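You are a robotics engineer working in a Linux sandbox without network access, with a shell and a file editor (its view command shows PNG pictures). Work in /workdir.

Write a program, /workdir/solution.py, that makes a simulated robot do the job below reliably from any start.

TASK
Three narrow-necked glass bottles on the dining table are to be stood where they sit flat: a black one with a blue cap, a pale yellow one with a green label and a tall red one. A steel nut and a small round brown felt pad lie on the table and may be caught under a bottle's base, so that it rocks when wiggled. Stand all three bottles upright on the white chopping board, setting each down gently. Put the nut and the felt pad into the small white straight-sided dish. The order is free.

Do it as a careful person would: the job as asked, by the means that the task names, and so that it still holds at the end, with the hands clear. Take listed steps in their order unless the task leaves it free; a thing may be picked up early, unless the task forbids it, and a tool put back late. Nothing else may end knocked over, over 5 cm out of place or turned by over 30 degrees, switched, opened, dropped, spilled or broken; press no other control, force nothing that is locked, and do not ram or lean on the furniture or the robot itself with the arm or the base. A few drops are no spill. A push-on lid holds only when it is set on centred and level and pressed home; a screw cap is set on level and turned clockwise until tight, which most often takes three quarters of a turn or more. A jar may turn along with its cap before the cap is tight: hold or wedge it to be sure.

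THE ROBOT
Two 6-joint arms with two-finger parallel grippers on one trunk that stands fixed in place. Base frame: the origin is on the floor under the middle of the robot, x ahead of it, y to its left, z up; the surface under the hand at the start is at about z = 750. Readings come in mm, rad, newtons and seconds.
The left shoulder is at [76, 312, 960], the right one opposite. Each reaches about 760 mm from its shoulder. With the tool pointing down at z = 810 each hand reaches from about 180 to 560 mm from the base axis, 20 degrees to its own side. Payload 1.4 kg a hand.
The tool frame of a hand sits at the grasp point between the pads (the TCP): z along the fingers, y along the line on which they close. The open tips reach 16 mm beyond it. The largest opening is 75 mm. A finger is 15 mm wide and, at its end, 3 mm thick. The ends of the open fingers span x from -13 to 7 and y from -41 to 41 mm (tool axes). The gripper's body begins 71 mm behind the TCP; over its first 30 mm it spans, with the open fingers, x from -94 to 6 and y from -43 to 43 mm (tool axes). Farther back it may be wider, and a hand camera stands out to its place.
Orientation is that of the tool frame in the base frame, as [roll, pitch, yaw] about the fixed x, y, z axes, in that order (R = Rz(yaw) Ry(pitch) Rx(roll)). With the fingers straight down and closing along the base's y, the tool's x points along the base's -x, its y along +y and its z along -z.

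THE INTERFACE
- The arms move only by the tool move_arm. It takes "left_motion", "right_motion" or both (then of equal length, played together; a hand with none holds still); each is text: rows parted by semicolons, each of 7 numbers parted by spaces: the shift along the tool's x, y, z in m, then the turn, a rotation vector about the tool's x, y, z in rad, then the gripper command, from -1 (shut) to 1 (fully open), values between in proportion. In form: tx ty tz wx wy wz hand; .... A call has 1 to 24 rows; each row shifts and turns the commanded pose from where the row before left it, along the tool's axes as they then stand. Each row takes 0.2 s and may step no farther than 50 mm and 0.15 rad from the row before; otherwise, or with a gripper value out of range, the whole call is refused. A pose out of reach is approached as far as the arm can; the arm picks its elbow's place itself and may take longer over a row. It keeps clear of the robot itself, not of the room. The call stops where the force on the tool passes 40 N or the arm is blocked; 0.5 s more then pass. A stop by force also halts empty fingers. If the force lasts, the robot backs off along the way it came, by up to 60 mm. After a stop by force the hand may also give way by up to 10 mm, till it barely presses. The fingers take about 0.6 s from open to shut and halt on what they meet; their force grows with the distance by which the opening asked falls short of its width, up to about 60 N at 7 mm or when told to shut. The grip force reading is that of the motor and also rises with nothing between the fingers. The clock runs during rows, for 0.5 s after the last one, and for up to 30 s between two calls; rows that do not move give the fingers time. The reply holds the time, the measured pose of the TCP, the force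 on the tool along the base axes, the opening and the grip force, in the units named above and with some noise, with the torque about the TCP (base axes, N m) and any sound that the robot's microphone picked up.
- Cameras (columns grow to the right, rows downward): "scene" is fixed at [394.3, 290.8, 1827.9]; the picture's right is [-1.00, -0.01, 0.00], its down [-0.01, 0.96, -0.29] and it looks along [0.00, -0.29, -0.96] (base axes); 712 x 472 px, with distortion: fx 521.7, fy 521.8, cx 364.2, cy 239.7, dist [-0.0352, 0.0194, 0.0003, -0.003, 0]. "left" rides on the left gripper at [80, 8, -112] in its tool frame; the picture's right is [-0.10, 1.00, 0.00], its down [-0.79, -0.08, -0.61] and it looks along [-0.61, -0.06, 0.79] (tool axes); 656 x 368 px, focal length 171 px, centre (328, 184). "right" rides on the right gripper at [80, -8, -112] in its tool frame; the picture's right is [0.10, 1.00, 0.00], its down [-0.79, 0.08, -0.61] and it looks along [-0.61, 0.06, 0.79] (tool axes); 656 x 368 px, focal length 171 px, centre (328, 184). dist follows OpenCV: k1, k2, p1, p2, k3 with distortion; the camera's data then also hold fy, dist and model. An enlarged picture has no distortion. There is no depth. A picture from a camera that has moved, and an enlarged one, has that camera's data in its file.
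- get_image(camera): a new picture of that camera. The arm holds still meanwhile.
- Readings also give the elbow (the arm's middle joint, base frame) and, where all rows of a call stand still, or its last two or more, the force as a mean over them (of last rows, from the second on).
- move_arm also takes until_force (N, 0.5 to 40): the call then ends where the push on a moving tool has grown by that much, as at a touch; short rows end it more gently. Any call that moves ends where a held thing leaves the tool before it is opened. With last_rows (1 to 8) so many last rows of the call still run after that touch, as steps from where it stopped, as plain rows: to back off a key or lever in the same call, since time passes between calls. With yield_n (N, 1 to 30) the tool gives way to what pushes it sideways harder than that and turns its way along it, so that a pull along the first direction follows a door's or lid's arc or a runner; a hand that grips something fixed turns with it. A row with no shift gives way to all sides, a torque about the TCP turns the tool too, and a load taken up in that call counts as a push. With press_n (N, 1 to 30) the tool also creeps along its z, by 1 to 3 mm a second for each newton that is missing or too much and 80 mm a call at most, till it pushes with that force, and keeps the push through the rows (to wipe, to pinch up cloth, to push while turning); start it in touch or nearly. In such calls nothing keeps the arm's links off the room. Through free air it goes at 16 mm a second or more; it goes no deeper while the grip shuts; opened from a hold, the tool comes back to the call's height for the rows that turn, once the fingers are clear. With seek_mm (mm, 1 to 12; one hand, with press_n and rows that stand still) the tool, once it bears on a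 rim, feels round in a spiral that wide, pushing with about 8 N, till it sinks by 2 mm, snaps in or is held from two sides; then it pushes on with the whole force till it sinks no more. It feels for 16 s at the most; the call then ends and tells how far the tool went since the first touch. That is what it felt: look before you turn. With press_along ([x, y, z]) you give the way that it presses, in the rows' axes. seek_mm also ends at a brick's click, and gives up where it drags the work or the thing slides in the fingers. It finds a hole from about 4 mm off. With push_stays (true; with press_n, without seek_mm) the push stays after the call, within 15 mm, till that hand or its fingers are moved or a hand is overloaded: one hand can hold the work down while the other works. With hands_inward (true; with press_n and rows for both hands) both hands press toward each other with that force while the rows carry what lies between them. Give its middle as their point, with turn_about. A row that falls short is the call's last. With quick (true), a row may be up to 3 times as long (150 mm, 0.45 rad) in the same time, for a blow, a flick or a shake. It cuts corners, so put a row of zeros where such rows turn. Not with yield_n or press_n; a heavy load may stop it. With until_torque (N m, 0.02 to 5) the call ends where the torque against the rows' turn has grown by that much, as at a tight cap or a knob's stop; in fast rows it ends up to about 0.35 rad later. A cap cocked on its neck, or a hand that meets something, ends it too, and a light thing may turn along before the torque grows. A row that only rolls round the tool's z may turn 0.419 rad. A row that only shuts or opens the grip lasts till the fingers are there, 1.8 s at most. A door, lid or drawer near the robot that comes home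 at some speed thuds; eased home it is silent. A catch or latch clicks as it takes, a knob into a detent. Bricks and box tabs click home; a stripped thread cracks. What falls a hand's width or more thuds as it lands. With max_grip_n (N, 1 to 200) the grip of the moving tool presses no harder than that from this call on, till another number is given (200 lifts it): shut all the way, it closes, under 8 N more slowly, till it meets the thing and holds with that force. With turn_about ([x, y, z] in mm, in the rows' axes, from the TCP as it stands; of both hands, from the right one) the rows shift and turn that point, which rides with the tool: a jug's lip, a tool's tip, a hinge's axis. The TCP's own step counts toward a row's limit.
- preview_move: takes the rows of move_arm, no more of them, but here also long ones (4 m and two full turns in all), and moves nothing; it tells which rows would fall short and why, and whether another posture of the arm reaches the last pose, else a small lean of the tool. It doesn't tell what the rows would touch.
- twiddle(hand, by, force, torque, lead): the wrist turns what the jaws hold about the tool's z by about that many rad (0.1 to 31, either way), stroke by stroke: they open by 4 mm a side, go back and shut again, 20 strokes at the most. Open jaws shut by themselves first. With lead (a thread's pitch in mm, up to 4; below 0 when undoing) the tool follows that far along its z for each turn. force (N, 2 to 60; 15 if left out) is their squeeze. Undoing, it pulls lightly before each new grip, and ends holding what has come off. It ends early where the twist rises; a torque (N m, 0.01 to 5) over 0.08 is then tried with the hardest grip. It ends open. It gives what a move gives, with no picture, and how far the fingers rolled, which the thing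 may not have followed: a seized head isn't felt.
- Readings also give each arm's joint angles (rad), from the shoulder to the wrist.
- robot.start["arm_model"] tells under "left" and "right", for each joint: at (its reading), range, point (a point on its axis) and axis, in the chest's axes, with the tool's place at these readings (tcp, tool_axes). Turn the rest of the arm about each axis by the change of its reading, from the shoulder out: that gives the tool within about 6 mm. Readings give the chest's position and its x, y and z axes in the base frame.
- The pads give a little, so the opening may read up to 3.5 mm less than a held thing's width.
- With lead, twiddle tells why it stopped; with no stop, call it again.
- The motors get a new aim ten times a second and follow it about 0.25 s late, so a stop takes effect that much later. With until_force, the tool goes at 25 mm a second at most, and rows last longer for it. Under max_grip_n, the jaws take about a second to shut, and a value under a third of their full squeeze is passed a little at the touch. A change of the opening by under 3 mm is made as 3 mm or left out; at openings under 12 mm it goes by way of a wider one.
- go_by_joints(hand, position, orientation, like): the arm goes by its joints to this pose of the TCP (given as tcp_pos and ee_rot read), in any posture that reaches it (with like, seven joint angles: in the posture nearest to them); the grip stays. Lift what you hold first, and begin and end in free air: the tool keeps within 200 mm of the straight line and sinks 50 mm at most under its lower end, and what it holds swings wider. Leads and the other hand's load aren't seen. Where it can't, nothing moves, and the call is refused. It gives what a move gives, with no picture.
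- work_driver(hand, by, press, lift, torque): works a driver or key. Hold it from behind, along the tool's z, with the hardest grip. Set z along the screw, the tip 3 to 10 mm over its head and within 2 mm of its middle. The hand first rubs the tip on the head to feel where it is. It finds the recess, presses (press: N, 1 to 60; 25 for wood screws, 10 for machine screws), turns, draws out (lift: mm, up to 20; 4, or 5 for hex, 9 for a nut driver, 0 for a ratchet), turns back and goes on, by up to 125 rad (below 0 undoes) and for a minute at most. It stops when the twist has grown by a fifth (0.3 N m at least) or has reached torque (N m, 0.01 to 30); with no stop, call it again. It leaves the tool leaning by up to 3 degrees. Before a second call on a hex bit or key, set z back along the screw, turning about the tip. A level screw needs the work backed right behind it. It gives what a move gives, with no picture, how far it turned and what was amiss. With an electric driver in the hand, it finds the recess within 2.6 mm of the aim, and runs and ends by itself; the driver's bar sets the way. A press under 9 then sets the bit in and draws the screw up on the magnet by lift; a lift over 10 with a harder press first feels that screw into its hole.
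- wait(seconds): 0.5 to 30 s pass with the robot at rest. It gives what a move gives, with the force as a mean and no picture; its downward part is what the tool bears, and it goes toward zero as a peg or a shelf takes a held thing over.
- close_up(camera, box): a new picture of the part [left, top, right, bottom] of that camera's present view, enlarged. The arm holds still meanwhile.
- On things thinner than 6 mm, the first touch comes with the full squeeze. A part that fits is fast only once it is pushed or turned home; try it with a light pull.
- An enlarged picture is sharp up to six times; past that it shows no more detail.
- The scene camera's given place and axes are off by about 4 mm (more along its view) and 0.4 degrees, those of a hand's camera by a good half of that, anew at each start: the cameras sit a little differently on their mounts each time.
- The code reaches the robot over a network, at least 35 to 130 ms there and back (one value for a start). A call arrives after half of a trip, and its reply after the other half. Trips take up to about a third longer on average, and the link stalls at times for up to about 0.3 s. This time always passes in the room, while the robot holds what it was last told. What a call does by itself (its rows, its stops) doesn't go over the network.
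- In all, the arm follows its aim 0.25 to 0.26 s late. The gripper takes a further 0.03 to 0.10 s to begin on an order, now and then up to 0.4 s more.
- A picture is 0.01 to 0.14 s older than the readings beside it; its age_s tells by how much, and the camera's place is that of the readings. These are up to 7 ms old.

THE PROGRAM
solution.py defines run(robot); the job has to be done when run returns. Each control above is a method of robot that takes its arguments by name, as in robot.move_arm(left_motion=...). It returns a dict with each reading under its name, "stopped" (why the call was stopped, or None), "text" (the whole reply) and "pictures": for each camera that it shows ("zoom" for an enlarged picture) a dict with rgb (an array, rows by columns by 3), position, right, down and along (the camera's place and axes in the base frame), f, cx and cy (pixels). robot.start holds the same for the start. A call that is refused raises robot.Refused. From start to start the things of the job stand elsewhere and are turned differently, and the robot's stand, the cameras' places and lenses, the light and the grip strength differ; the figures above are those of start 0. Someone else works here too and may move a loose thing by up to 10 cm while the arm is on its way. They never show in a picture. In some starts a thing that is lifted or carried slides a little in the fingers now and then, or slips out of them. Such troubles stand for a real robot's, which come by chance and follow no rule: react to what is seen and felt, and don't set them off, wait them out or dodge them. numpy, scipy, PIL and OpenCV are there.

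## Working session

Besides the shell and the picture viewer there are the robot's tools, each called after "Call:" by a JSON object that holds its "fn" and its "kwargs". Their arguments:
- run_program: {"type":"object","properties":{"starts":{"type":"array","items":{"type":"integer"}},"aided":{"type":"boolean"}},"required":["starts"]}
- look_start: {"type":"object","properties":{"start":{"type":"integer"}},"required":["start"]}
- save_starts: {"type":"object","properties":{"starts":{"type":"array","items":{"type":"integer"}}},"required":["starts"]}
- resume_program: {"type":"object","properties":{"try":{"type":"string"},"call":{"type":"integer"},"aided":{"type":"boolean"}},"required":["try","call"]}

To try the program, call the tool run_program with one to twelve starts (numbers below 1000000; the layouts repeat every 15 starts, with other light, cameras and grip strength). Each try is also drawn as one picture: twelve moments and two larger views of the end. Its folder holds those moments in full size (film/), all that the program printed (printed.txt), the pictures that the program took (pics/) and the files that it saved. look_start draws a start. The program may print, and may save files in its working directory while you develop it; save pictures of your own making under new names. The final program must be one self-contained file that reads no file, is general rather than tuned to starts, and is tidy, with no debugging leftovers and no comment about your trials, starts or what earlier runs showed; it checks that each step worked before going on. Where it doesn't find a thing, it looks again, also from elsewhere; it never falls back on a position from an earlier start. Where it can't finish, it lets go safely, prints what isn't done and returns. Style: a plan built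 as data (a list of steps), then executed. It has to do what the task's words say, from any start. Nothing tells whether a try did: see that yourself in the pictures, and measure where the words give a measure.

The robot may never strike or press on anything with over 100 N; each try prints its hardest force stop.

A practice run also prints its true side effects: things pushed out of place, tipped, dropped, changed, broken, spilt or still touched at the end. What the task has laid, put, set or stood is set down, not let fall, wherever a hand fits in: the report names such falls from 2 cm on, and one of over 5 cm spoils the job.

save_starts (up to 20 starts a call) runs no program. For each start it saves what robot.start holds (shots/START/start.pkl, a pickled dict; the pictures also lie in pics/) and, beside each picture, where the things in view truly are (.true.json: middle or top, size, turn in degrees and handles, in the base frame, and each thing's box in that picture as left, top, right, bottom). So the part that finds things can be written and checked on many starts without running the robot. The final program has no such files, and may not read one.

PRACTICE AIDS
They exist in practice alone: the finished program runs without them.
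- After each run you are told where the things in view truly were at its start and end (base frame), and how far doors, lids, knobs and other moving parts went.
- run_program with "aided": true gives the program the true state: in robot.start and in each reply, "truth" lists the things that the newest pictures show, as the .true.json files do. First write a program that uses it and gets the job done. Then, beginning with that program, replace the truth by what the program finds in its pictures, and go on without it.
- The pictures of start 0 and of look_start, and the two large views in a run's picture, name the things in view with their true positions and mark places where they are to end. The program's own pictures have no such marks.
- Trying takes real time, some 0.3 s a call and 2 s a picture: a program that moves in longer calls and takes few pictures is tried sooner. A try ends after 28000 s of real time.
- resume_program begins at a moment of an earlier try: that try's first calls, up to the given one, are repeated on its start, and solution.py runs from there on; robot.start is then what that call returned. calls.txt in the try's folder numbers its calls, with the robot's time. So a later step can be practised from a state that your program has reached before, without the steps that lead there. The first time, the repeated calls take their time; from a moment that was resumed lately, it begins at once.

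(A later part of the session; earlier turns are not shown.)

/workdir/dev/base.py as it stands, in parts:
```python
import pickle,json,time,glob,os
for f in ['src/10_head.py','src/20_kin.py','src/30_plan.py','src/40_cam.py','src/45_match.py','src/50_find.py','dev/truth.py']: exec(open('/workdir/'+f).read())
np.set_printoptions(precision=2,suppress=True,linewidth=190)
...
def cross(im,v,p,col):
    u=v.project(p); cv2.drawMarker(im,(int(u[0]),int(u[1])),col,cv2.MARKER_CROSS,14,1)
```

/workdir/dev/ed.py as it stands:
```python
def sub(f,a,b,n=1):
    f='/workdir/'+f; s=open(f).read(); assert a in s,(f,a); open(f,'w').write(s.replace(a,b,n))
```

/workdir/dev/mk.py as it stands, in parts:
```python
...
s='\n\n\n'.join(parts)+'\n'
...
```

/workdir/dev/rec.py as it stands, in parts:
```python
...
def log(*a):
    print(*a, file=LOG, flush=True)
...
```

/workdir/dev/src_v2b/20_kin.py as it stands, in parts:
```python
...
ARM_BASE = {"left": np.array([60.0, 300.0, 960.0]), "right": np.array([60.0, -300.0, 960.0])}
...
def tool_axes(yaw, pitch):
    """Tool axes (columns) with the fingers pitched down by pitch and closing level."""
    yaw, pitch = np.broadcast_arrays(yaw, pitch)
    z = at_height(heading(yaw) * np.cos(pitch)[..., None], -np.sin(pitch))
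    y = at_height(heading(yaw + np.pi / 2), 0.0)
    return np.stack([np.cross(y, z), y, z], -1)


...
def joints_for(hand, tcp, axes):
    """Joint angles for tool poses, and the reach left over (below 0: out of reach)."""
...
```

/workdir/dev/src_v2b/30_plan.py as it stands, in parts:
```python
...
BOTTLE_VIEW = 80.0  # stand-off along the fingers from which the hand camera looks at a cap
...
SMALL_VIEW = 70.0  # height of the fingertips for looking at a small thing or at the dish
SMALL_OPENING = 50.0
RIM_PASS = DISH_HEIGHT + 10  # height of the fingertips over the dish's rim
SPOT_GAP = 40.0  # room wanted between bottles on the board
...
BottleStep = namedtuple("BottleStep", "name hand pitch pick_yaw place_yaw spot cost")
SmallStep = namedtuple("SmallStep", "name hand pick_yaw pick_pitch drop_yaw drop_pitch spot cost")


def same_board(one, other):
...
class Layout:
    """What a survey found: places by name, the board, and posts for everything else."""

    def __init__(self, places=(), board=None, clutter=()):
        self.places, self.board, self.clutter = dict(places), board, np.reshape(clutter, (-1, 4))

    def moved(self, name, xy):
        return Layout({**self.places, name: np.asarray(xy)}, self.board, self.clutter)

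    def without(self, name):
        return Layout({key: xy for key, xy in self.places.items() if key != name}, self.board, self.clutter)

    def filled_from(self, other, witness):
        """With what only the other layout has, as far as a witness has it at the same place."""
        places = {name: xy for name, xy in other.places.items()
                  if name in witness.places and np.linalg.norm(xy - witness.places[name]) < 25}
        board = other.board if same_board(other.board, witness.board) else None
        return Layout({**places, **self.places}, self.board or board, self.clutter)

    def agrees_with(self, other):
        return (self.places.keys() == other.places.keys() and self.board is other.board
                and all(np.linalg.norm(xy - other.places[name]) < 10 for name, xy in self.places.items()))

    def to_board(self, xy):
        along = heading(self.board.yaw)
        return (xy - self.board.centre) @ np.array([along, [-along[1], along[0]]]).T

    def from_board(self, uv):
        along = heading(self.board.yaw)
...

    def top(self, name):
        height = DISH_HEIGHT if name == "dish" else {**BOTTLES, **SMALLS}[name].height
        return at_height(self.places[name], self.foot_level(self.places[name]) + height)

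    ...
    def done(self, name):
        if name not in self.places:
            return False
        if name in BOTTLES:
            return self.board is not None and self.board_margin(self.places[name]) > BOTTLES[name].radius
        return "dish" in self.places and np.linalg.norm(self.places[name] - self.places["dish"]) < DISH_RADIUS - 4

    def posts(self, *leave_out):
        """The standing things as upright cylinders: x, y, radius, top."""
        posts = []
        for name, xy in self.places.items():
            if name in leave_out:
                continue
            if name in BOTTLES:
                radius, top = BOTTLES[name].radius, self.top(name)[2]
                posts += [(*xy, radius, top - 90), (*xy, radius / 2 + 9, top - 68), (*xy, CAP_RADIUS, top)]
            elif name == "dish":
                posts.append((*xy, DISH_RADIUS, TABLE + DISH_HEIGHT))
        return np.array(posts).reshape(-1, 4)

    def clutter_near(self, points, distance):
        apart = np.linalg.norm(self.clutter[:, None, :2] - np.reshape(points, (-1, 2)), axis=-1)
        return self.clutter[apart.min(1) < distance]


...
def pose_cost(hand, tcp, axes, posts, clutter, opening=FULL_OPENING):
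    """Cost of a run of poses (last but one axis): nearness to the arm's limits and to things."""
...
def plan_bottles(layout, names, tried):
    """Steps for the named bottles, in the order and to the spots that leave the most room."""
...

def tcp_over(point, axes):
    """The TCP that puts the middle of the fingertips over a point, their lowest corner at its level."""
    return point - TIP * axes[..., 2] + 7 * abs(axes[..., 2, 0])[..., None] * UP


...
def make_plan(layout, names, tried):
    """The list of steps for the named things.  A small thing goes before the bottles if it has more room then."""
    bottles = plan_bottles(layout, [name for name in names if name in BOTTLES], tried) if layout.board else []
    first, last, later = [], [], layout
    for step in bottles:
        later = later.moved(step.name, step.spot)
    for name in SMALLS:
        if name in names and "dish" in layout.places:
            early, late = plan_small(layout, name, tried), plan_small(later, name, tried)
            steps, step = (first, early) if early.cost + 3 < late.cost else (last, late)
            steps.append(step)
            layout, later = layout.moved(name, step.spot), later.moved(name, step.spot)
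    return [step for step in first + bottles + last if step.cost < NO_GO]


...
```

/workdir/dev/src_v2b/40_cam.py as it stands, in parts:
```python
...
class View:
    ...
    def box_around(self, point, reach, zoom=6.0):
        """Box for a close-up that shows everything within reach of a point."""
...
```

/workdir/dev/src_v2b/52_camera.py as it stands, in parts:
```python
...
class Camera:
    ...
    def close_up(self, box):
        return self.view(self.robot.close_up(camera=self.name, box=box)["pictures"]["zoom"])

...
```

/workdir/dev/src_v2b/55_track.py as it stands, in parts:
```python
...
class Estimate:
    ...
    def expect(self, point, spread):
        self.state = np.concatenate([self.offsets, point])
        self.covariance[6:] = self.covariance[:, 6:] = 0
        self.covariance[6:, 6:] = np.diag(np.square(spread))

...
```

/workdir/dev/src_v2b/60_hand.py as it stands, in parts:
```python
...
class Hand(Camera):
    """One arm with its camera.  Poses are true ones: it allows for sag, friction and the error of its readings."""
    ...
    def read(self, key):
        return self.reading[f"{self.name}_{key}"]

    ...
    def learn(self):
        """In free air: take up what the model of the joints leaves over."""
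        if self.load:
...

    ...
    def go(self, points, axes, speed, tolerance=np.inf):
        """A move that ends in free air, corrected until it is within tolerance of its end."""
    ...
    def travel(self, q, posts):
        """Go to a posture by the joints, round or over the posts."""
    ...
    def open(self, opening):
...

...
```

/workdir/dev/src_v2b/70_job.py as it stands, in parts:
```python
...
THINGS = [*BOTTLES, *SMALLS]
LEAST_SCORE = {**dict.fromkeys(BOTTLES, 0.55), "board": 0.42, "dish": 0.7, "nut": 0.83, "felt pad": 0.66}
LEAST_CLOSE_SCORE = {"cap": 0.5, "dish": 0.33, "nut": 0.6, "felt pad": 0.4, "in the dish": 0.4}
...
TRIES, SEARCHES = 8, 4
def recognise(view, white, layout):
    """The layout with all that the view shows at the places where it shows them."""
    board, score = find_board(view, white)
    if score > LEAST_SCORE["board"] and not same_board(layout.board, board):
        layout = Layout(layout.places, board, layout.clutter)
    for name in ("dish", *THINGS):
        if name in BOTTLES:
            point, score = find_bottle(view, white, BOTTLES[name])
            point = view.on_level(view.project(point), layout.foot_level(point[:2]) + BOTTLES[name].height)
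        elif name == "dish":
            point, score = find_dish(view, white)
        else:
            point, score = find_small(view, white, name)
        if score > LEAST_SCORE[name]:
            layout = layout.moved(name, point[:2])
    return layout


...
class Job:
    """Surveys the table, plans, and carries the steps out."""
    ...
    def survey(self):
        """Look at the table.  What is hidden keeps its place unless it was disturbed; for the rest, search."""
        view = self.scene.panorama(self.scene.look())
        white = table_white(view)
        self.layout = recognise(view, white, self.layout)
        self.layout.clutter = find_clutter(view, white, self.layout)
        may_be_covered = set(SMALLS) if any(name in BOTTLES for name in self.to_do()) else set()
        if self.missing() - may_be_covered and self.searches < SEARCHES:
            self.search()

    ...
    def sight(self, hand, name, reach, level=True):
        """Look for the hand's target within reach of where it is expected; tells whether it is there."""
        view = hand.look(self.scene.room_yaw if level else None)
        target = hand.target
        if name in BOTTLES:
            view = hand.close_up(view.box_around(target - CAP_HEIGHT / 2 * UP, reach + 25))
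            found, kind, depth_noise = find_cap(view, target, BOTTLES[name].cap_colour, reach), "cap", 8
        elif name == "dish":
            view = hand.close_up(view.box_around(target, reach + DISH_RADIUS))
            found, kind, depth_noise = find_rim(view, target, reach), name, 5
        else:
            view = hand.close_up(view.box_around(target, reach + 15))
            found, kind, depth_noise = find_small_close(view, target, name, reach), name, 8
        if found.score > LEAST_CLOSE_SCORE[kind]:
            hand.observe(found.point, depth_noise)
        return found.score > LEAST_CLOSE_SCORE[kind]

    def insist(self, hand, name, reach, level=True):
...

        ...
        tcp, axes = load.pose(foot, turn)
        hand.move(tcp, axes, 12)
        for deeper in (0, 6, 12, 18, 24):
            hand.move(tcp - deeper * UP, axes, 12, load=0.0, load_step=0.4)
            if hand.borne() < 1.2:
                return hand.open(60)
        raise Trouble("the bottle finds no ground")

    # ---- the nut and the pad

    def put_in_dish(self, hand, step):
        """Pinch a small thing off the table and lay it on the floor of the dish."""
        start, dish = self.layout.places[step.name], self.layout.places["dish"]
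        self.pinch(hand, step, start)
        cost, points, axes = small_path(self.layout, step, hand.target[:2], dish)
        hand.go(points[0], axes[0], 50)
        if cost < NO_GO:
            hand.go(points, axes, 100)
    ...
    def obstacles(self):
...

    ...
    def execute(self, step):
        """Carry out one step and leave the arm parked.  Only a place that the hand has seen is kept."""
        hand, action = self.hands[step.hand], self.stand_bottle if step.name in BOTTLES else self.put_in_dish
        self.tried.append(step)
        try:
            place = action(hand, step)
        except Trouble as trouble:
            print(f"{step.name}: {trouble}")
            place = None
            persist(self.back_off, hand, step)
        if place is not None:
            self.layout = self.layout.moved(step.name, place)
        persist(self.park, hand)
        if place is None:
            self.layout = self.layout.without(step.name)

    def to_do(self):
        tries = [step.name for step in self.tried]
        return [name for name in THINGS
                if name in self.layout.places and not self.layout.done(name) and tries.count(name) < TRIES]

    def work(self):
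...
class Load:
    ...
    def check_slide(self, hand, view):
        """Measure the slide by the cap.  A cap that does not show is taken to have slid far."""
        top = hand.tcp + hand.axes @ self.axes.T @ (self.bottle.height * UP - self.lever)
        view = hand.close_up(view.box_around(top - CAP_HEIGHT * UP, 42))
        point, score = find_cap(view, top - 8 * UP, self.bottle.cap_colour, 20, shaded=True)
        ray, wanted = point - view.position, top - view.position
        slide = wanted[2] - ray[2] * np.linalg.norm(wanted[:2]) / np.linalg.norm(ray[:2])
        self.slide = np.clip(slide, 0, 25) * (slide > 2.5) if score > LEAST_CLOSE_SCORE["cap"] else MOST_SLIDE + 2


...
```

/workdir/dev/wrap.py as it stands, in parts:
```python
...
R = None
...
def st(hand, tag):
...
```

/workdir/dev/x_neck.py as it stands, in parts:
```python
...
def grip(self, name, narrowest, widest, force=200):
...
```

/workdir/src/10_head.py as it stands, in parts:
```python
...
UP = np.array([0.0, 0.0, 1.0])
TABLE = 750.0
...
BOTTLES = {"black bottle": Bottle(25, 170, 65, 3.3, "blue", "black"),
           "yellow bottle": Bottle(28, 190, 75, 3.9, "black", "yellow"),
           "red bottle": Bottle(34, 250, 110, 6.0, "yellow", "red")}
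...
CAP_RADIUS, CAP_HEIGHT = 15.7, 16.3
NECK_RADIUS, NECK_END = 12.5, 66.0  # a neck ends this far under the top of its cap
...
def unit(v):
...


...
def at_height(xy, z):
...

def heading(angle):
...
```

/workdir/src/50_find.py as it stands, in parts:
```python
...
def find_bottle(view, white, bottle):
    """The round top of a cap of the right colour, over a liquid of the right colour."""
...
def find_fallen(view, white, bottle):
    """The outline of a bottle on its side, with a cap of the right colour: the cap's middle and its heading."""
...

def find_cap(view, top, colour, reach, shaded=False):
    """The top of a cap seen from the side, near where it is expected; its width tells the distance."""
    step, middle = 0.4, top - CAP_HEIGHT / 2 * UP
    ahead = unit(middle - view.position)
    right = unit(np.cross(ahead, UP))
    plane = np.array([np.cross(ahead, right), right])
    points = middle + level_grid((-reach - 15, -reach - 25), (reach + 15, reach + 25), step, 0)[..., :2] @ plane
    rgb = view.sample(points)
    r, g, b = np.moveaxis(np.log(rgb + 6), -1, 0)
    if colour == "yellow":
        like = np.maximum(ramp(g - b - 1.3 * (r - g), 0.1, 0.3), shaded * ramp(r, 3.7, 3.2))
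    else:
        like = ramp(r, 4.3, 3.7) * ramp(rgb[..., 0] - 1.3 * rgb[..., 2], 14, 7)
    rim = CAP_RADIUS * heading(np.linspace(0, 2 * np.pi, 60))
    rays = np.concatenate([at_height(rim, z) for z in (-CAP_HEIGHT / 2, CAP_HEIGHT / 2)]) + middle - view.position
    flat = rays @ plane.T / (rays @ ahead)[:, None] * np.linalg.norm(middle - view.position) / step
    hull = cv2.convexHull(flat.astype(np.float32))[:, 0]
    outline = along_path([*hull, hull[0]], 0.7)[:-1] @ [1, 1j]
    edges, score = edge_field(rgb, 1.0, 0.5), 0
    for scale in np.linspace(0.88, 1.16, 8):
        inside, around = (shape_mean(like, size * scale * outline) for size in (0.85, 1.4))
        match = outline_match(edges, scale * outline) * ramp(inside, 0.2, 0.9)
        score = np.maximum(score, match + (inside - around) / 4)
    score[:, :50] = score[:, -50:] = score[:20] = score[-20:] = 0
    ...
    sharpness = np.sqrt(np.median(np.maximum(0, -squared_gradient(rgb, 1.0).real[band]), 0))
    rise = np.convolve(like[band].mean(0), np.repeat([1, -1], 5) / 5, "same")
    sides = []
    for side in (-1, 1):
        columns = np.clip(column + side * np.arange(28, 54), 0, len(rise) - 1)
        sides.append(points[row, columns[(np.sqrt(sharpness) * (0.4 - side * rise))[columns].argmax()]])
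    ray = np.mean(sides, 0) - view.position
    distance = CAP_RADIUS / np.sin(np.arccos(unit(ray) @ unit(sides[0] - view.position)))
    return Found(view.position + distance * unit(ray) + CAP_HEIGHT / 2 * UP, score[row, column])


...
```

View /workdir/m0.png

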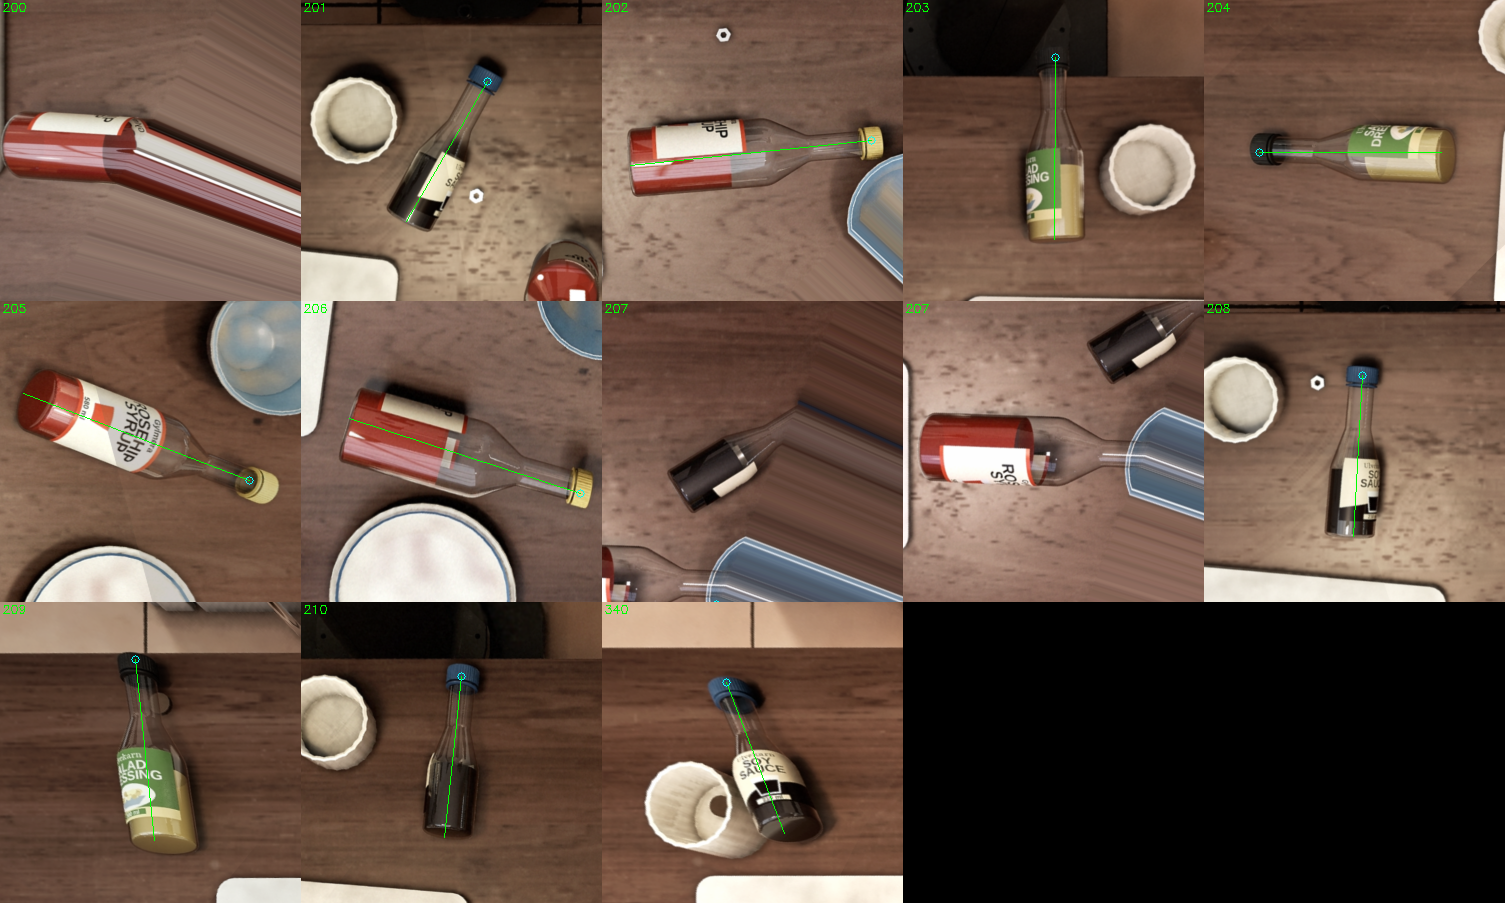

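```bash
cd /workdir; python3 - <<'EOF'
exec(open('/workdir/dev/ed.py').read())
P='src/30_plan.py'; J='src/70_job.py'; F='src/50_find.py'
sub(P,'''SmallStep = namedtuple("SmallStep", "name hand pick_yaw pick_pitch drop_yaw drop_pitch spot cost")
''','''SmallStep = namedtuple("SmallStep", "name hand pick_yaw pick_pitch drop_yaw drop_pitch spot cost")
FallenStep = namedtuple("FallenStep", "name hand pick_yaw pick_pitch end_yaw end_pitch spot cost")
''')
sub(P,'''    """What a survey found: places by name, the board, and posts for everything else."""

    def __init__(self, places=(), board=None, clutter=()):
        self.places, self.board, self.clutter = dict(places), board, np.reshape(clutter, (-1, 4))

    def moved(self, name, xy):
        return Layout({**self.places, name: np.asarray(xy)}, self.board, self.clutter)

    def without(self, name):
        return Layout({key: xy for key, xy in self.places.items() if key != name}, self.board, self.clutter)
''','''    """What a survey found: places by name, the board, and posts for everything else.

    The place of a fallen bottle is that of its cap, and fallen has the yaw from its foot to there.
    """

    def __init__(self, places=(), board=None, clutter=(), fallen=()):
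        self.places, self.board, self.fallen = dict(places), board, dict(fallen)
        self.clutter = np.reshape(clutter, (-1, 4))

    def without(self, name):
        layout = Layout(self.places, self.board, self.clutter, self.fallen)
        layout.places.pop(name, None)
        layout.fallen.pop(name, None)
        return layout

    def moved(self, name, xy):
        layout = self.without(name)
        layout.places[name] = np.array(xy)
        return layout
''')
sub(P,"return Layout({**places, **self.places}, self.board or board, self.clutter)","return Layout({**places, **self.places}, self.board or board, self.clutter, self.fallen)")
sub(P,'''    def top(self, name):
''','''    def axis(self, name):
        return at_height(heading(self.fallen[name]), 0.0) if name in self.fallen else UP

    def top(self, name):
        if name in self.fallen:
            return at_height(self.places[name], TABLE + BOTTLES[name].radius) + CAP_HEIGHT / 2 * self.axis(name)
''')
sub(P,'''        if name not in self.places:
            return False
''','''        if name not in self.places or name in self.fallen:
            return False
''')
sub(P,'''        """The standing things as upright cylinders: x, y, radius, top."""''','''        """The bottles and the dish as upright cylinders: x, y, radius, top."""''')
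sub(P,'''            if name in BOTTLES:
                radius, top = BOTTLES[name].radius, self.top(name)[2]
''','''            if name in self.fallen:
                bottle = BOTTLES[name]
                for back in np.linspace(0, bottle.height - bottle.radius, 8):
                    radius = np.interp(back - NECK_END, (-10, 30), (CAP_RADIUS, bottle.radius))
                    posts.append((*xy - back * heading(self.fallen[name]), radius, TABLE + bottle.radius + radius))
            elif name in BOTTLES:
                radius, top = BOTTLES[name].radius, self.top(name)[2]
''')
sub(P,'''def tcp_over(point, axes):''','''def raising(bottle, cap, lying, yaws, pitches):
    """Tool poses that pull a fallen bottle's cap straight up, and then over the edge of its foot until it stands.

    The tool's yaw and pitch go over from a first to a last value, as far as the fingers stay square to the bottle.
    """
    share = np.linspace(0, 1, 10)
    cos, sin = heading(share * np.pi / 2).T
    length = bottle.height - CAP_HEIGHT / 2
    out, up = length * cos - bottle.radius * sin, length * sin + bottle.radius * cos
    points = at_height(cap + np.minimum(out - out[PULLED_UP], 0)[:, None] * heading(lying), TABLE + up - 4)
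    along = at_height(cos[:, None] * heading(lying), sin)
    axes = tool_axes(*(np.stack(ends, -1) @ [1 - share, share] for ends in (yaws, pitches)))
    y = unit(np.cross(np.cross(along, axes[..., 1]), along))
    x = unit(np.cross(y, axes[..., 2]))
    return points, np.stack([x, y, np.cross(x, y)], -1)


def plan_fallen(layout, name, tried):
    """The cheapest way to stand a fallen bottle up where it lies."""
    cap, lying = layout.places[name], layout.fallen[name]
    posts, clutter = layout.posts(name), layout.clutter_near(cap, 200)
    side, first, turn, last = (np.radians(a.ravel()) for a in np.meshgrid(
        (0, 180), (60, 75, 90, 105), np.arange(-90, 91, 30), (30, 45, 60, 75, 90)))
    rises = np.array([0.5, 1])[:, None] * SMALL_VIEW * UP
    options = []
    for hand in ARM_BASE:
        yaw = lying + side
        points, axes = raising(BOTTLES[name], cap, lying, (yaw, yaw + turn), (first, last))
        cost = pose_cost(hand, points, axes, posts, clutter, FALLEN_OPENING) + 8 * abs(turn) + 4 * abs(first - np.pi / 2)
        cost += pose_cost(hand, points[0] + rises, axes[:, :1].repeat(2, 1), layout.posts(), clutter, FALLEN_OPENING)
        cost += pose_cost(hand, points[-1] - BOTTLE_VIEW * axes[:, -1:, :, 2], axes[:, -1:], posts, clutter)
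        i = cost.argmin()
        options.append(FallenStep(name, hand, yaw[i], first[i], yaw[i] + turn[i], last[i], points[-1, :2], cost[i]))
    return min(options, key=lambda step: step.cost)


def tcp_over(point, axes):''')
sub(P,"def plan_fallen(layout, name, tried):","def plan_fallen(layout, name):")
sub(P,'''    bottles = plan_bottles(layout, [name for name in names if name in BOTTLES], tried) if layout.board else []
    first, last, later = [], [], layout
''','''    standing = [name for name in names if name in BOTTLES and name not in layout.fallen]
    bottles = plan_bottles(layout, standing, tried) if layout.board else []
    first, last, later = [plan_fallen(layout, name) for name in names if name in layout.fallen], [], layout
''')
sub(P,'''SMALL_OPENING = 50.0
''','''SMALL_OPENING, FALLEN_OPENING = 50.0, 58.0
PULLED_UP = 6  # of the ten poses that raise a fallen bottle, the last in which its foot slides
''')
sub(F,'''def find_cap(view, top, colour, reach, shaded=False):
    """The top of a cap seen from the side, near where it is expected; its width tells the distance."""
    step, middle = 0.4, top - CAP_HEIGHT / 2 * UP
    ahead = unit(middle - view.position)
    right = unit(np.cross(ahead, UP))
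''','''def find_cap(view, top, axis, colour, reach, shaded=False):
    """The top of a cap seen from the side, near where it is expected; its width tells the distance."""
    step, middle = 0.4, top - CAP_HEIGHT / 2 * axis
    ahead = unit(middle - view.position)
    right = unit(np.cross(ahead, axis))
''')
sub(F,'''    rim = CAP_RADIUS * heading(np.linspace(0, 2 * np.pi, 60))
    rays = np.concatenate([at_height(rim, z) for z in (-CAP_HEIGHT / 2, CAP_HEIGHT / 2)]) + middle - view.position
''','''    rim = top + CAP_RADIUS * heading(np.linspace(0, 2 * np.pi, 60)) @ [right, np.cross(axis, right)]
    rays = np.concatenate([rim, rim - CAP_HEIGHT * axis]) - view.position
''')
sub(F,"distance * unit(ray) + CAP_HEIGHT / 2 * UP, score","distance * unit(ray) + CAP_HEIGHT / 2 * axis, score")
sub(J,"find_cap(view, top - 8 * UP, self.bottle.cap_colour","find_cap(view, top - 8 * UP, UP, self.bottle.cap_colour")
sub(J,'''            view = hand.close_up(view.box_around(target - CAP_HEIGHT / 2 * UP, reach + 25))
            found, kind, depth_noise = find_cap(view, target, BOTTLES[name].cap_colour, reach), "cap", 8
''','''            axis = self.layout.axis(name)
            view = hand.close_up(view.box_around(target - CAP_HEIGHT / 2 * axis, reach + 25))
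            found, kind, depth_noise = find_cap(view, target, axis, BOTTLES[name].cap_colour, reach), "cap", 8
''')
sub(J,"layout = Layout(layout.places, board, layout.clutter)","layout = Layout(layout.places, board, layout.clutter, layout.fallen)")
sub(J,'''"board": 0.42, "dish": 0.7,''','''"fallen": 0.48, "board": 0.42, "dish": 0.7,''')
sub(J,'''        self.layout = recognise(view, white, self.layout)
''','''        standing = self.layout.places.keys() - self.layout.fallen.keys()
        lost = [name for name in BOTTLES if name not in standing and 0 < self.tries(name) < TRIES / 2]
        self.layout = recognise(view, white, self.layout)
        for name in lost:
            (cap, score), yaw = find_fallen(view, white, BOTTLES[name])
            if score > max(LEAST_SCORE["fallen"], find_bottle(view, white, BOTTLES[name]).score):
                self.layout.places[name], self.layout.fallen[name] = cap[:2], yaw
''')
sub(J,'''    def to_do(self):
        tries = [step.name for step in self.tried]
        return [name for name in THINGS
                if name in self.layout.places and not self.layout.done(name) and tries.count(name) < TRIES]
''','''    def tries(self, name):
        return sum(step.name == name for step in self.tried)

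    def to_do(self):
        return [name for name in THINGS
                if name in self.layout.places and not self.layout.done(name) and self.tries(name) < TRIES]
''')
sub(J,'''    # ---- the nut and the pad
''','''    def raise_bottle(self, hand, step):
        """Pinch a fallen bottle's cap from above, so lightly that it can swivel, and bring it upright."""
        bottle, axis = BOTTLES[step.name], self.layout.axis(step.name)

        def poses():
            return raising(bottle, (hand.target - CAP_HEIGHT / 2 * axis)[:2], self.layout.fallen[step.name],
                           (step.pick_yaw, step.end_yaw), (step.pick_pitch, step.end_pitch))

        hand.estimate.expect(self.layout.top(step.name), (8, 8, 5))
        hand.opening = FALLEN_OPENING
        points, axes = poses()
        hand.travel(joints_for(hand.name, points[0] + SMALL_VIEW * UP, axes[0])[0], self.obstacles())
        for reach, height in ((45, SMALL_VIEW / 2), (18, 0)):
            self.insist(hand, step.name, reach)
            points, axes = poses()
            hand.go(points[0] + height * UP, axes[0], 60, 3)
        hand.grip(step.name, 2 * CAP_RADIUS - 4, 2 * CAP_RADIUS + 3, 14)
        hand.move(points[:PULLED_UP + 1], axes[:PULLED_UP + 1], 50, load=0.4 * bottle.weight)
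        hand.learn()
        hand.go(points[PULLED_UP], axes[PULLED_UP], 40, 4)
        hand.move(points[PULLED_UP:], axes[PULLED_UP:], 40, load=0.0)
        hand.open(FALLEN_OPENING)
        hand.go(hand.tcp - BOTTLE_VIEW * hand.axes[:, 2], hand.axes, 80)

    # ---- the nut and the pad
''')
sub(J,'''        hand, action = self.hands[step.hand], self.stand_bottle if step.name in BOTTLES else self.put_in_dish
''','''        hand = self.hands[step.hand]
        action = {BottleStep: self.stand_bottle, FallenStep: self.raise_bottle, SmallStep: self.put_in_dish}[type(step)]
''')
EOF
cat > dev/x_raise.py <<'EOF'
# resume at a state with a fallen bottle: treat it as tried; stop after it stands
ONLY = True
_init = Job.__init__
def init(self, robot):
    _init(self, robot)
    for n in BOTTLES: self.tried.append(BottleStep(n, 'none', 0, 0, 0, 0, 0))
Job.__init__ = init
_mp = make_plan
def make_plan(layout, names, tried):
    plan = _mp(layout, names, tried); log('fallen', layout.fallen, [(s.name, round(s.cost)) for s in plan])
    return [s for s in plan if isinstance(s, FallenStep)] if ONLY else plan
if ONLY: Job.search = lambda self: None
_move = Hand.move
def move(self, *a, **k):
    _move(self, *a, **k)
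    if self.held: R.get_image(camera='scene'); st(self, 'moved')
if ONLY: Hand.move = move
EOF
sed 's/^ONLY = True/ONLY = False/' dev/x_raise.py > dev/x_raise_all.py
sh dev/mk.sh dev dev/x_raise.py; for s in 201 202 203 204 205 208 209 210; do echo $s $(grep -n "get_image" runs/028_start$s/calls.txt | tail -1); done
```

```text
long 464 121         cost = pose_cost(hand, points, axes, posts, clutter, FALLEN_OP
long 1238 121 LEAST_SCORE = {**dict.fromkeys(BOTTLES, 0.55), "fallen": 0.48, "board"
unused set()
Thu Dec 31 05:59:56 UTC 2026
201 32:32 51.1 s get_image
202 36:36 55.3 s get_image
203 35:35 55.6 s get_image
204 32:32 50.3 s get_image
205 39:39 57.5 s get_image
208 33:33 49.3 s get_image
209 33:33 55.6 s get_image
210 34:34 50.6 s get_image
```

Call:
{"fn": "resume_program", "kwargs": {"try": "026_start340", "call": 82, "aided": true}}

```text
start 340: the program ran to its end; ended at 148 s after 37 calls; force stops 0; side effects: none; picture: runs/031_start340/film.png
truly, at the start (base frame, mm): soy sauce bottle middle [442.0, 110.0, 835.0], turned 25.0 degrees; chopping board middle [590.0, 20.0, 755.0], turned -90.0 degrees; steel nut middle [340.0, 116.0, 753.0], turned 70.0 degrees; ramekin middle [425.0, -88.0, 773.0], turned 71.0 degrees; salad dressing bottle middle [297.0, -215.0, 845.0], turned -123.0 degrees; felt pad middle [450.0, -256.0, 752.0], turned -94.0 degrees; rosehip syrup bottle middle [717.0, 272.0, 875.0], turned -41.0 degrees; used cereal bowl middle [600.0, 450.0, 780.0], turned -90.0 degrees
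truly, at the end (base frame, mm): soy sauce bottle middle [370.0, 76.0, 835.0], turned 1.0 degrees; chopping board middle [590.0, 20.0, 755.0], turned -90.0 degrees; steel nut middle [340.0, 116.0, 753.0], turned 70.0 degrees; ramekin middle [425.0, -88.0, 773.0], turned 71.0 degrees; salad dressing bottle middle [581.0, -29.0, 856.0], turned -75.0 degrees; felt pad middle [450.0, -256.0, 752.0], turned -94.0 degrees; rosehip syrup bottle middle [717.0, 272.0, 875.0], turned -41.0 degrees
Not done: the black bottle is not on the board.
Not done: the red bottle is not on the board.
Not done: the felt pad is not in the dish.
Not done: the nut is not in the dish.
```

```bash
cd /workdir
grep -v "scores" runs/031_start340/log.txt | sed 's/ e \[[^]]*\]//; s/ off \[[^]]*\]//' | cut -c1-160
```

```text
 11 SURVEY dis [432 -82]9 bla [274  98]73 yel [587 -22]9 red [721 277]7 fel [ 456 -251]8 nut [346 121]8 board (array([592.,  20.]), 270, 140) clutter 10
fallen {'black bottle': np.float64(3.036872898470133)} [('black bottle', 31), ('red bottle', 7), ('felt pad', 0), ('nut', 115)]
== black bottle left [354. 105. 354.  30.] [357.8  89.2] 31
 14 sight cap 0.83 miss [  2.4 -10.1   5.8] rel [ -3.7 -12.3  64.9] | [346  89 733 814] t95
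 18 sight cap 0.85 miss [ 0.1 -0.7  0.3] rel [ 1.2 -0.1 31.2] | [346  89 733 814] t95
 19 at        [276.5  88.8 771.5] w 0.0 0.0 op 57.8 | [346  89 733 814] t95
 20 shut      [276.8  93.1 771.2] w 0.0 1.6 op 32.3 | [346  88 734 812] t95
 22 moved     [273.8  90.4 896.4] w 1.3 3.6 op 31.2 | [315  82 745 915] t38
 24 moved     [276.   90.2 898.2] w 3.6 3.9 op 31.2 | [316  82 745 916] t36
 26 moved     [365.1  81.5 914.2] w 0.0 -1.2 op 31.2 | [365  75 750 922] t3
 26 to open   [365.1  81.5 914.2] w 0.0 -1.2 op 31.2 | [365  75 750 922] t3
 27 opened    [363.   82.8 910.3] w 0.0 -1.2 op 58.1 | [370  76 750 920] t0
 37 SURVEY dis [432 -82]9 bla [376  81]8 yel [587 -22]9 red [721 277]7 fel [ 456 -251]8 nut [346 121]8 board (array([592.,  20.]), 270, 140) clutter 10
fallen {} [('black bottle', 5), ('red bottle', 6), ('felt pad', 0), ('nut', 15)]
PRINT Not done: the black bottle is not on the board.
PRINT Not done: the red bottle is not on the board.
PRINT Not done: the felt pad is not in the dish.
PRINT Not done: the nut is not in the dish.
real 114 {'move_arm': 65, 'get_image': 9, 'close_up': 14} calls 37
```

View /workdir/runs/031_start340/film.png

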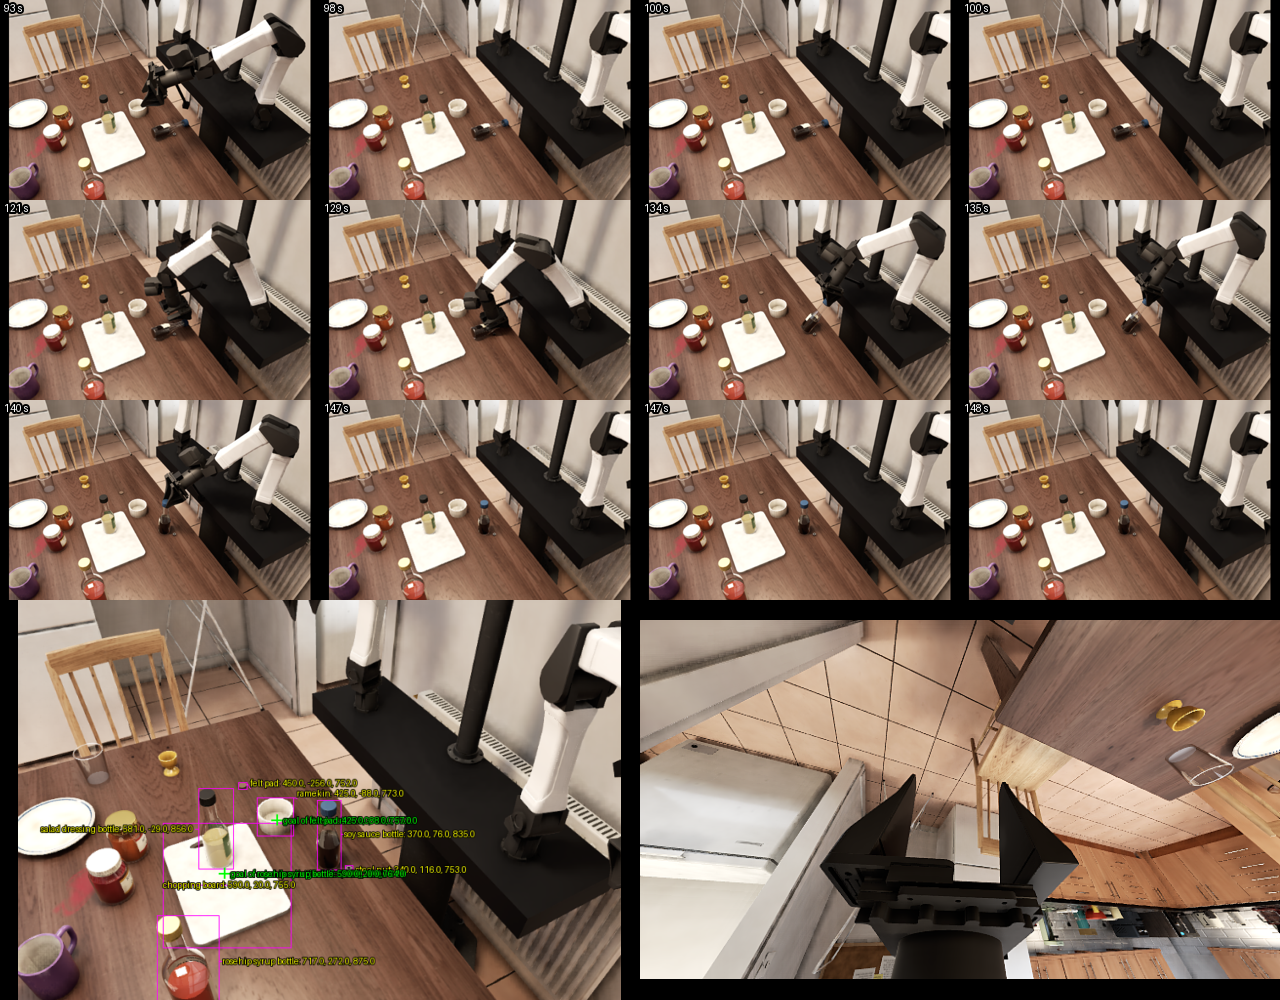

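Call:
{"fn": "resume_program", "kwargs": {"try": "028_start201", "call": 31, "aided": true}}

```text
start 201: the program ran to its end; ended at 96 s after 34 calls; force stops 0; side effects: none; picture: runs/032_start201/film.png
truly, at the start (base frame, mm): soy sauce bottle middle [303.0, 114.0, 835.0], turned 169.0 degrees; chopping board middle [575.0, -137.0, 755.0], turned -96.0 degrees; steel nut middle [425.0, 90.0, 753.0], turned -158.0 degrees; ramekin middle [346.0, -26.0, 773.0], turned -130.0 degrees; salad dressing bottle middle [339.0, -297.0, 845.0], turned -144.0 degrees; felt pad middle [369.0, -212.0, 752.0], turned 156.0 degrees; rosehip syrup bottle middle [503.0, 180.0, 875.0], turned -155.0 degrees; used cereal bowl middle [600.0, 400.0, 780.0], turned -90.0 degrees; egg cup middle [600.0, -450.0, 776.0], turned -90.0 degrees
truly, at the end (base frame, mm): soy sauce bottle middle [382.0, 57.0, 835.0], turned 141.0 degrees; chopping board middle [575.0, -137.0, 755.0], turned -96.0 degrees; steel nut middle [425.0, 90.0, 753.0], turned -158.0 degrees; ramekin middle [346.0, -26.0, 773.0], turned -130.0 degrees; salad dressing bottle middle [339.0, -297.0, 845.0], turned -144.0 degrees; felt pad middle [369.0, -212.0, 752.0], turned 156.0 degrees; rosehip syrup bottle middle [503.0, 180.0, 875.0], turned -155.0 degrees
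Not done: the black bottle is not on the board.
Not done: the yellow bottle is not on the board.
Not done: the red bottle is not on the board.
Not done: the felt pad is not in the dish.
Not done: the nut is not in the dish.
```

Call:
{"fn": "resume_program", "kwargs": {"try": "028_start202", "call": 35, "aided": true}}

```text
start 202: the program ran to its end; ended at 182 s after 80 calls; force stops 0; side effects: rosehip syrup bottle tipped; rosehip syrup bottle was dropped, not set down; rosehip syrup bottle was let fall 11 cm into its place; picture: runs/033_start202/film.png
truly, at the start (base frame, mm): soy sauce bottle middle [288.0, 222.0, 835.0], turned 125.0 degrees; chopping board middle [586.0, -7.0, 755.0], turned -85.0 degrees; steel nut middle [415.0, 263.0, 753.0], turned 127.0 degrees; ramekin middle [390.0, 53.0, 773.0], turned -115.0 degrees; salad dressing bottle middle [513.0, -271.0, 845.0], turned 51.0 degrees; felt pad middle [394.0, -36.0, 752.0], turned 79.0 degrees; rosehip syrup bottle middle [524.0, 311.0, 875.0], turned -72.0 degrees; used cereal bowl middle [600.0, 450.0, 780.0], turned -90.0 degrees
truly, at the end (base frame, mm): soy sauce bottle middle [288.0, 222.0, 835.0], turned 125.0 degrees; chopping board middle [586.0, -7.0, 755.0], turned -85.0 degrees; steel nut middle [415.0, 263.0, 753.0], turned 127.0 degrees; ramekin middle [390.0, 53.0, 773.0], turned -115.0 degrees; salad dressing bottle middle [513.0, -271.0, 845.0], turned 51.0 degrees; felt pad middle [394.0, -36.0, 752.0], turned 79.0 degrees; rosehip syrup bottle middle [527.0, 294.0, 783.0], turned 179.0 degrees
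red bottle: the fingers missed the red bottle
red bottle: the fingers missed the red bottle
red bottle: the fingers missed the red bottle
Not done: the black bottle is not on the board.
Not done: the yellow bottle is not on the board.
Not done: the red bottle is not seen on the board.
Not done: the felt pad is not in the dish.
Not done: the nut is not in the dish.
```

Call:
{"fn": "resume_program", "kwargs": {"try": "028_start203", "call": 34, "aided": true}}

```text
start 203: the program ran to its end; ended at 59 s after 11 calls; force stops 0; side effects: salad dressing bottle tipped; salad dressing bottle was dropped, not set down; salad dressing bottle was let fall 8 cm into its place; picture: runs/034_start203/film.png
truly, at the start (base frame, mm): soy sauce bottle middle [301.0, 165.0, 835.0], turned 91.0 degrees; chopping board middle [579.0, 25.0, 755.0], turned -91.0 degrees; steel nut middle [413.0, 296.0, 753.0], turned -90.0 degrees; ramekin middle [353.0, 68.0, 773.0], turned 62.0 degrees; salad dressing bottle middle [369.0, -60.0, 845.0], turned -9.0 degrees; felt pad middle [353.0, -257.0, 752.0], turned 67.0 degrees; rosehip syrup bottle middle [546.0, 246.0, 875.0], turned -99.0 degrees; used cereal bowl middle [600.0, 450.0, 780.0], turned -90.0 degrees
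truly, at the end (base frame, mm): soy sauce bottle middle [301.0, 165.0, 835.0], turned 91.0 degrees; chopping board middle [579.0, 25.0, 755.0], turned -91.0 degrees; steel nut middle [413.0, 296.0, 753.0], turned -90.0 degrees; ramekin middle [353.0, 68.0, 773.0], turned 62.0 degrees; salad dressing bottle middle [329.0, -24.0, 778.0], turned 95.0 degrees; felt pad middle [353.0, -257.0, 752.0], turned 67.0 degrees; rosehip syrup bottle middle [546.0, 246.0, 875.0], turned -99.0 degrees
Not done: the black bottle is not on the board.
Not done: the yellow bottle is not on the board.
Not done: the red bottle is not on the board.
Not done: the felt pad is not in the dish.
Not done: the nut is not in the dish.
```

Call:
{"fn": "resume_program", "kwargs": {"try": "028_start204", "call": 31, "aided": true}}

```text
start 204: the program ran to its end; ended at 99 s after 38 calls; force stops 0; side effects: none; picture: runs/035_start204/film.png
truly, at the start (base frame, mm): soy sauce bottle middle [311.0, 90.0, 835.0], turned 6.0 degrees; chopping board middle [576.0, 24.0, 755.0], turned 87.0 degrees; steel nut middle [377.0, 68.0, 753.0], turned 142.0 degrees; ramekin middle [387.0, -82.0, 773.0], turned 131.0 degrees; salad dressing bottle middle [427.0, -306.0, 845.0], turned -125.0 degrees; felt pad middle [306.0, -96.0, 752.0], turned 58.0 degrees; rosehip syrup bottle middle [455.0, 275.0, 875.0], turned 24.0 degrees
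truly, at the end (base frame, mm): soy sauce bottle middle [311.0, 90.0, 835.0], turned 6.0 degrees; chopping board middle [576.0, 24.0, 755.0], turned 87.0 degrees; steel nut middle [377.0, 68.0, 753.0], turned 142.0 degrees; ramekin middle [387.0, -82.0, 773.0], turned 131.0 degrees; salad dressing bottle middle [493.0, -243.0, 845.0], turned -70.0 degrees; felt pad middle [306.0, -96.0, 752.0], turned 58.0 degrees; rosehip syrup bottle middle [455.0, 275.0, 875.0], turned 24.0 degrees
Not done: the black bottle is not on the board.
Not done: the yellow bottle is not on the board.
Not done: the red bottle is not on the board.
Not done: the felt pad is not in the dish.
Not done: the nut is not in the dish.
```

Call:
{"fn": "resume_program", "kwargs": {"try": "028_start208", "call": 32, "aided": true}}

```text
start 208: the program ran to its end; ended at 107 s after 42 calls; force stops 0; side effects: none; picture: runs/036_start208/film.png
truly, at the start (base frame, mm): soy sauce bottle middle [354.0, 91.0, 835.0], turned 149.0 degrees; chopping board middle [619.0, 1.0, 755.0], turned 85.0 degrees; steel nut middle [323.0, 16.0, 753.0], turned 35.0 degrees; ramekin middle [339.0, -58.0, 773.0], turned 15.0 degrees; salad dressing bottle middle [347.0, -168.0, 845.0], turned 133.0 degrees; felt pad middle [495.0, -237.0, 752.0], turned 9.0 degrees; rosehip syrup bottle middle [610.0, 239.0, 875.0], turned 39.0 degrees; used cereal bowl middle [600.0, 400.0, 780.0], turned -90.0 degrees
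truly, at the end (base frame, mm): soy sauce bottle middle [421.0, 57.0, 835.0], turned 151.0 degrees; chopping board middle [619.0, 1.0, 755.0], turned 85.0 degrees; steel nut middle [323.0, 16.0, 753.0], turned 35.0 degrees; ramekin middle [339.0, -58.0, 773.0], turned 15.0 degrees; salad dressing bottle middle [347.0, -168.0, 845.0], turned 133.0 degrees; felt pad middle [495.0, -237.0, 752.0], turned 9.0 degrees; rosehip syrup bottle middle [610.0, 239.0, 875.0], turned 39.0 degrees
Not done: the black bottle is not on the board.
Not done: the yellow bottle is not on the board.
Not done: the red bottle is not on the board.
Not done: the felt pad is not in the dish.
Not done: the nut is not in the dish.
```

Call:
{"fn": "resume_program", "kwargs": {"try": "028_start210", "call": 33, "aided": true}}

```text
start 210: the program ran to its end; ended at 99 s after 37 calls; force stops 0; side effects: none; picture: runs/037_start210/film.png
truly, at the start (base frame, mm): soy sauce bottle middle [423.0, 269.0, 835.0], turned -45.0 degrees; chopping board middle [582.0, 63.0, 755.0], turned 85.0 degrees; steel nut middle [398.0, -16.0, 753.0], turned 4.0 degrees; ramekin middle [325.0, 73.0, 773.0], turned -121.0 degrees; salad dressing bottle middle [411.0, -239.0, 845.0], turned -138.0 degrees; felt pad middle [506.0, -228.0, 752.0], turned -155.0 degrees; rosehip syrup bottle middle [586.0, 278.0, 875.0], turned 102.0 degrees; used cereal bowl middle [600.0, 400.0, 780.0], turned -90.0 degrees
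truly, at the end (base frame, mm): soy sauce bottle middle [377.0, 197.0, 835.0], turned -51.0 degrees; chopping board middle [582.0, 63.0, 755.0], turned 85.0 degrees; steel nut middle [398.0, -16.0, 753.0], turned 4.0 degrees; ramekin middle [325.0, 73.0, 773.0], turned -121.0 degrees; salad dressing bottle middle [411.0, -239.0, 845.0], turned -138.0 degrees; felt pad middle [506.0, -228.0, 752.0], turned -155.0 degrees; rosehip syrup bottle middle [586.0, 278.0, 875.0], turned 102.0 degrees
Not done: the black bottle is not on the board.
Not done: the yellow bottle is not on the board.
Not done: the red bottle is not on the board.
Not done: the felt pad is not in the dish.
Not done: the nut is not in the dish.
```

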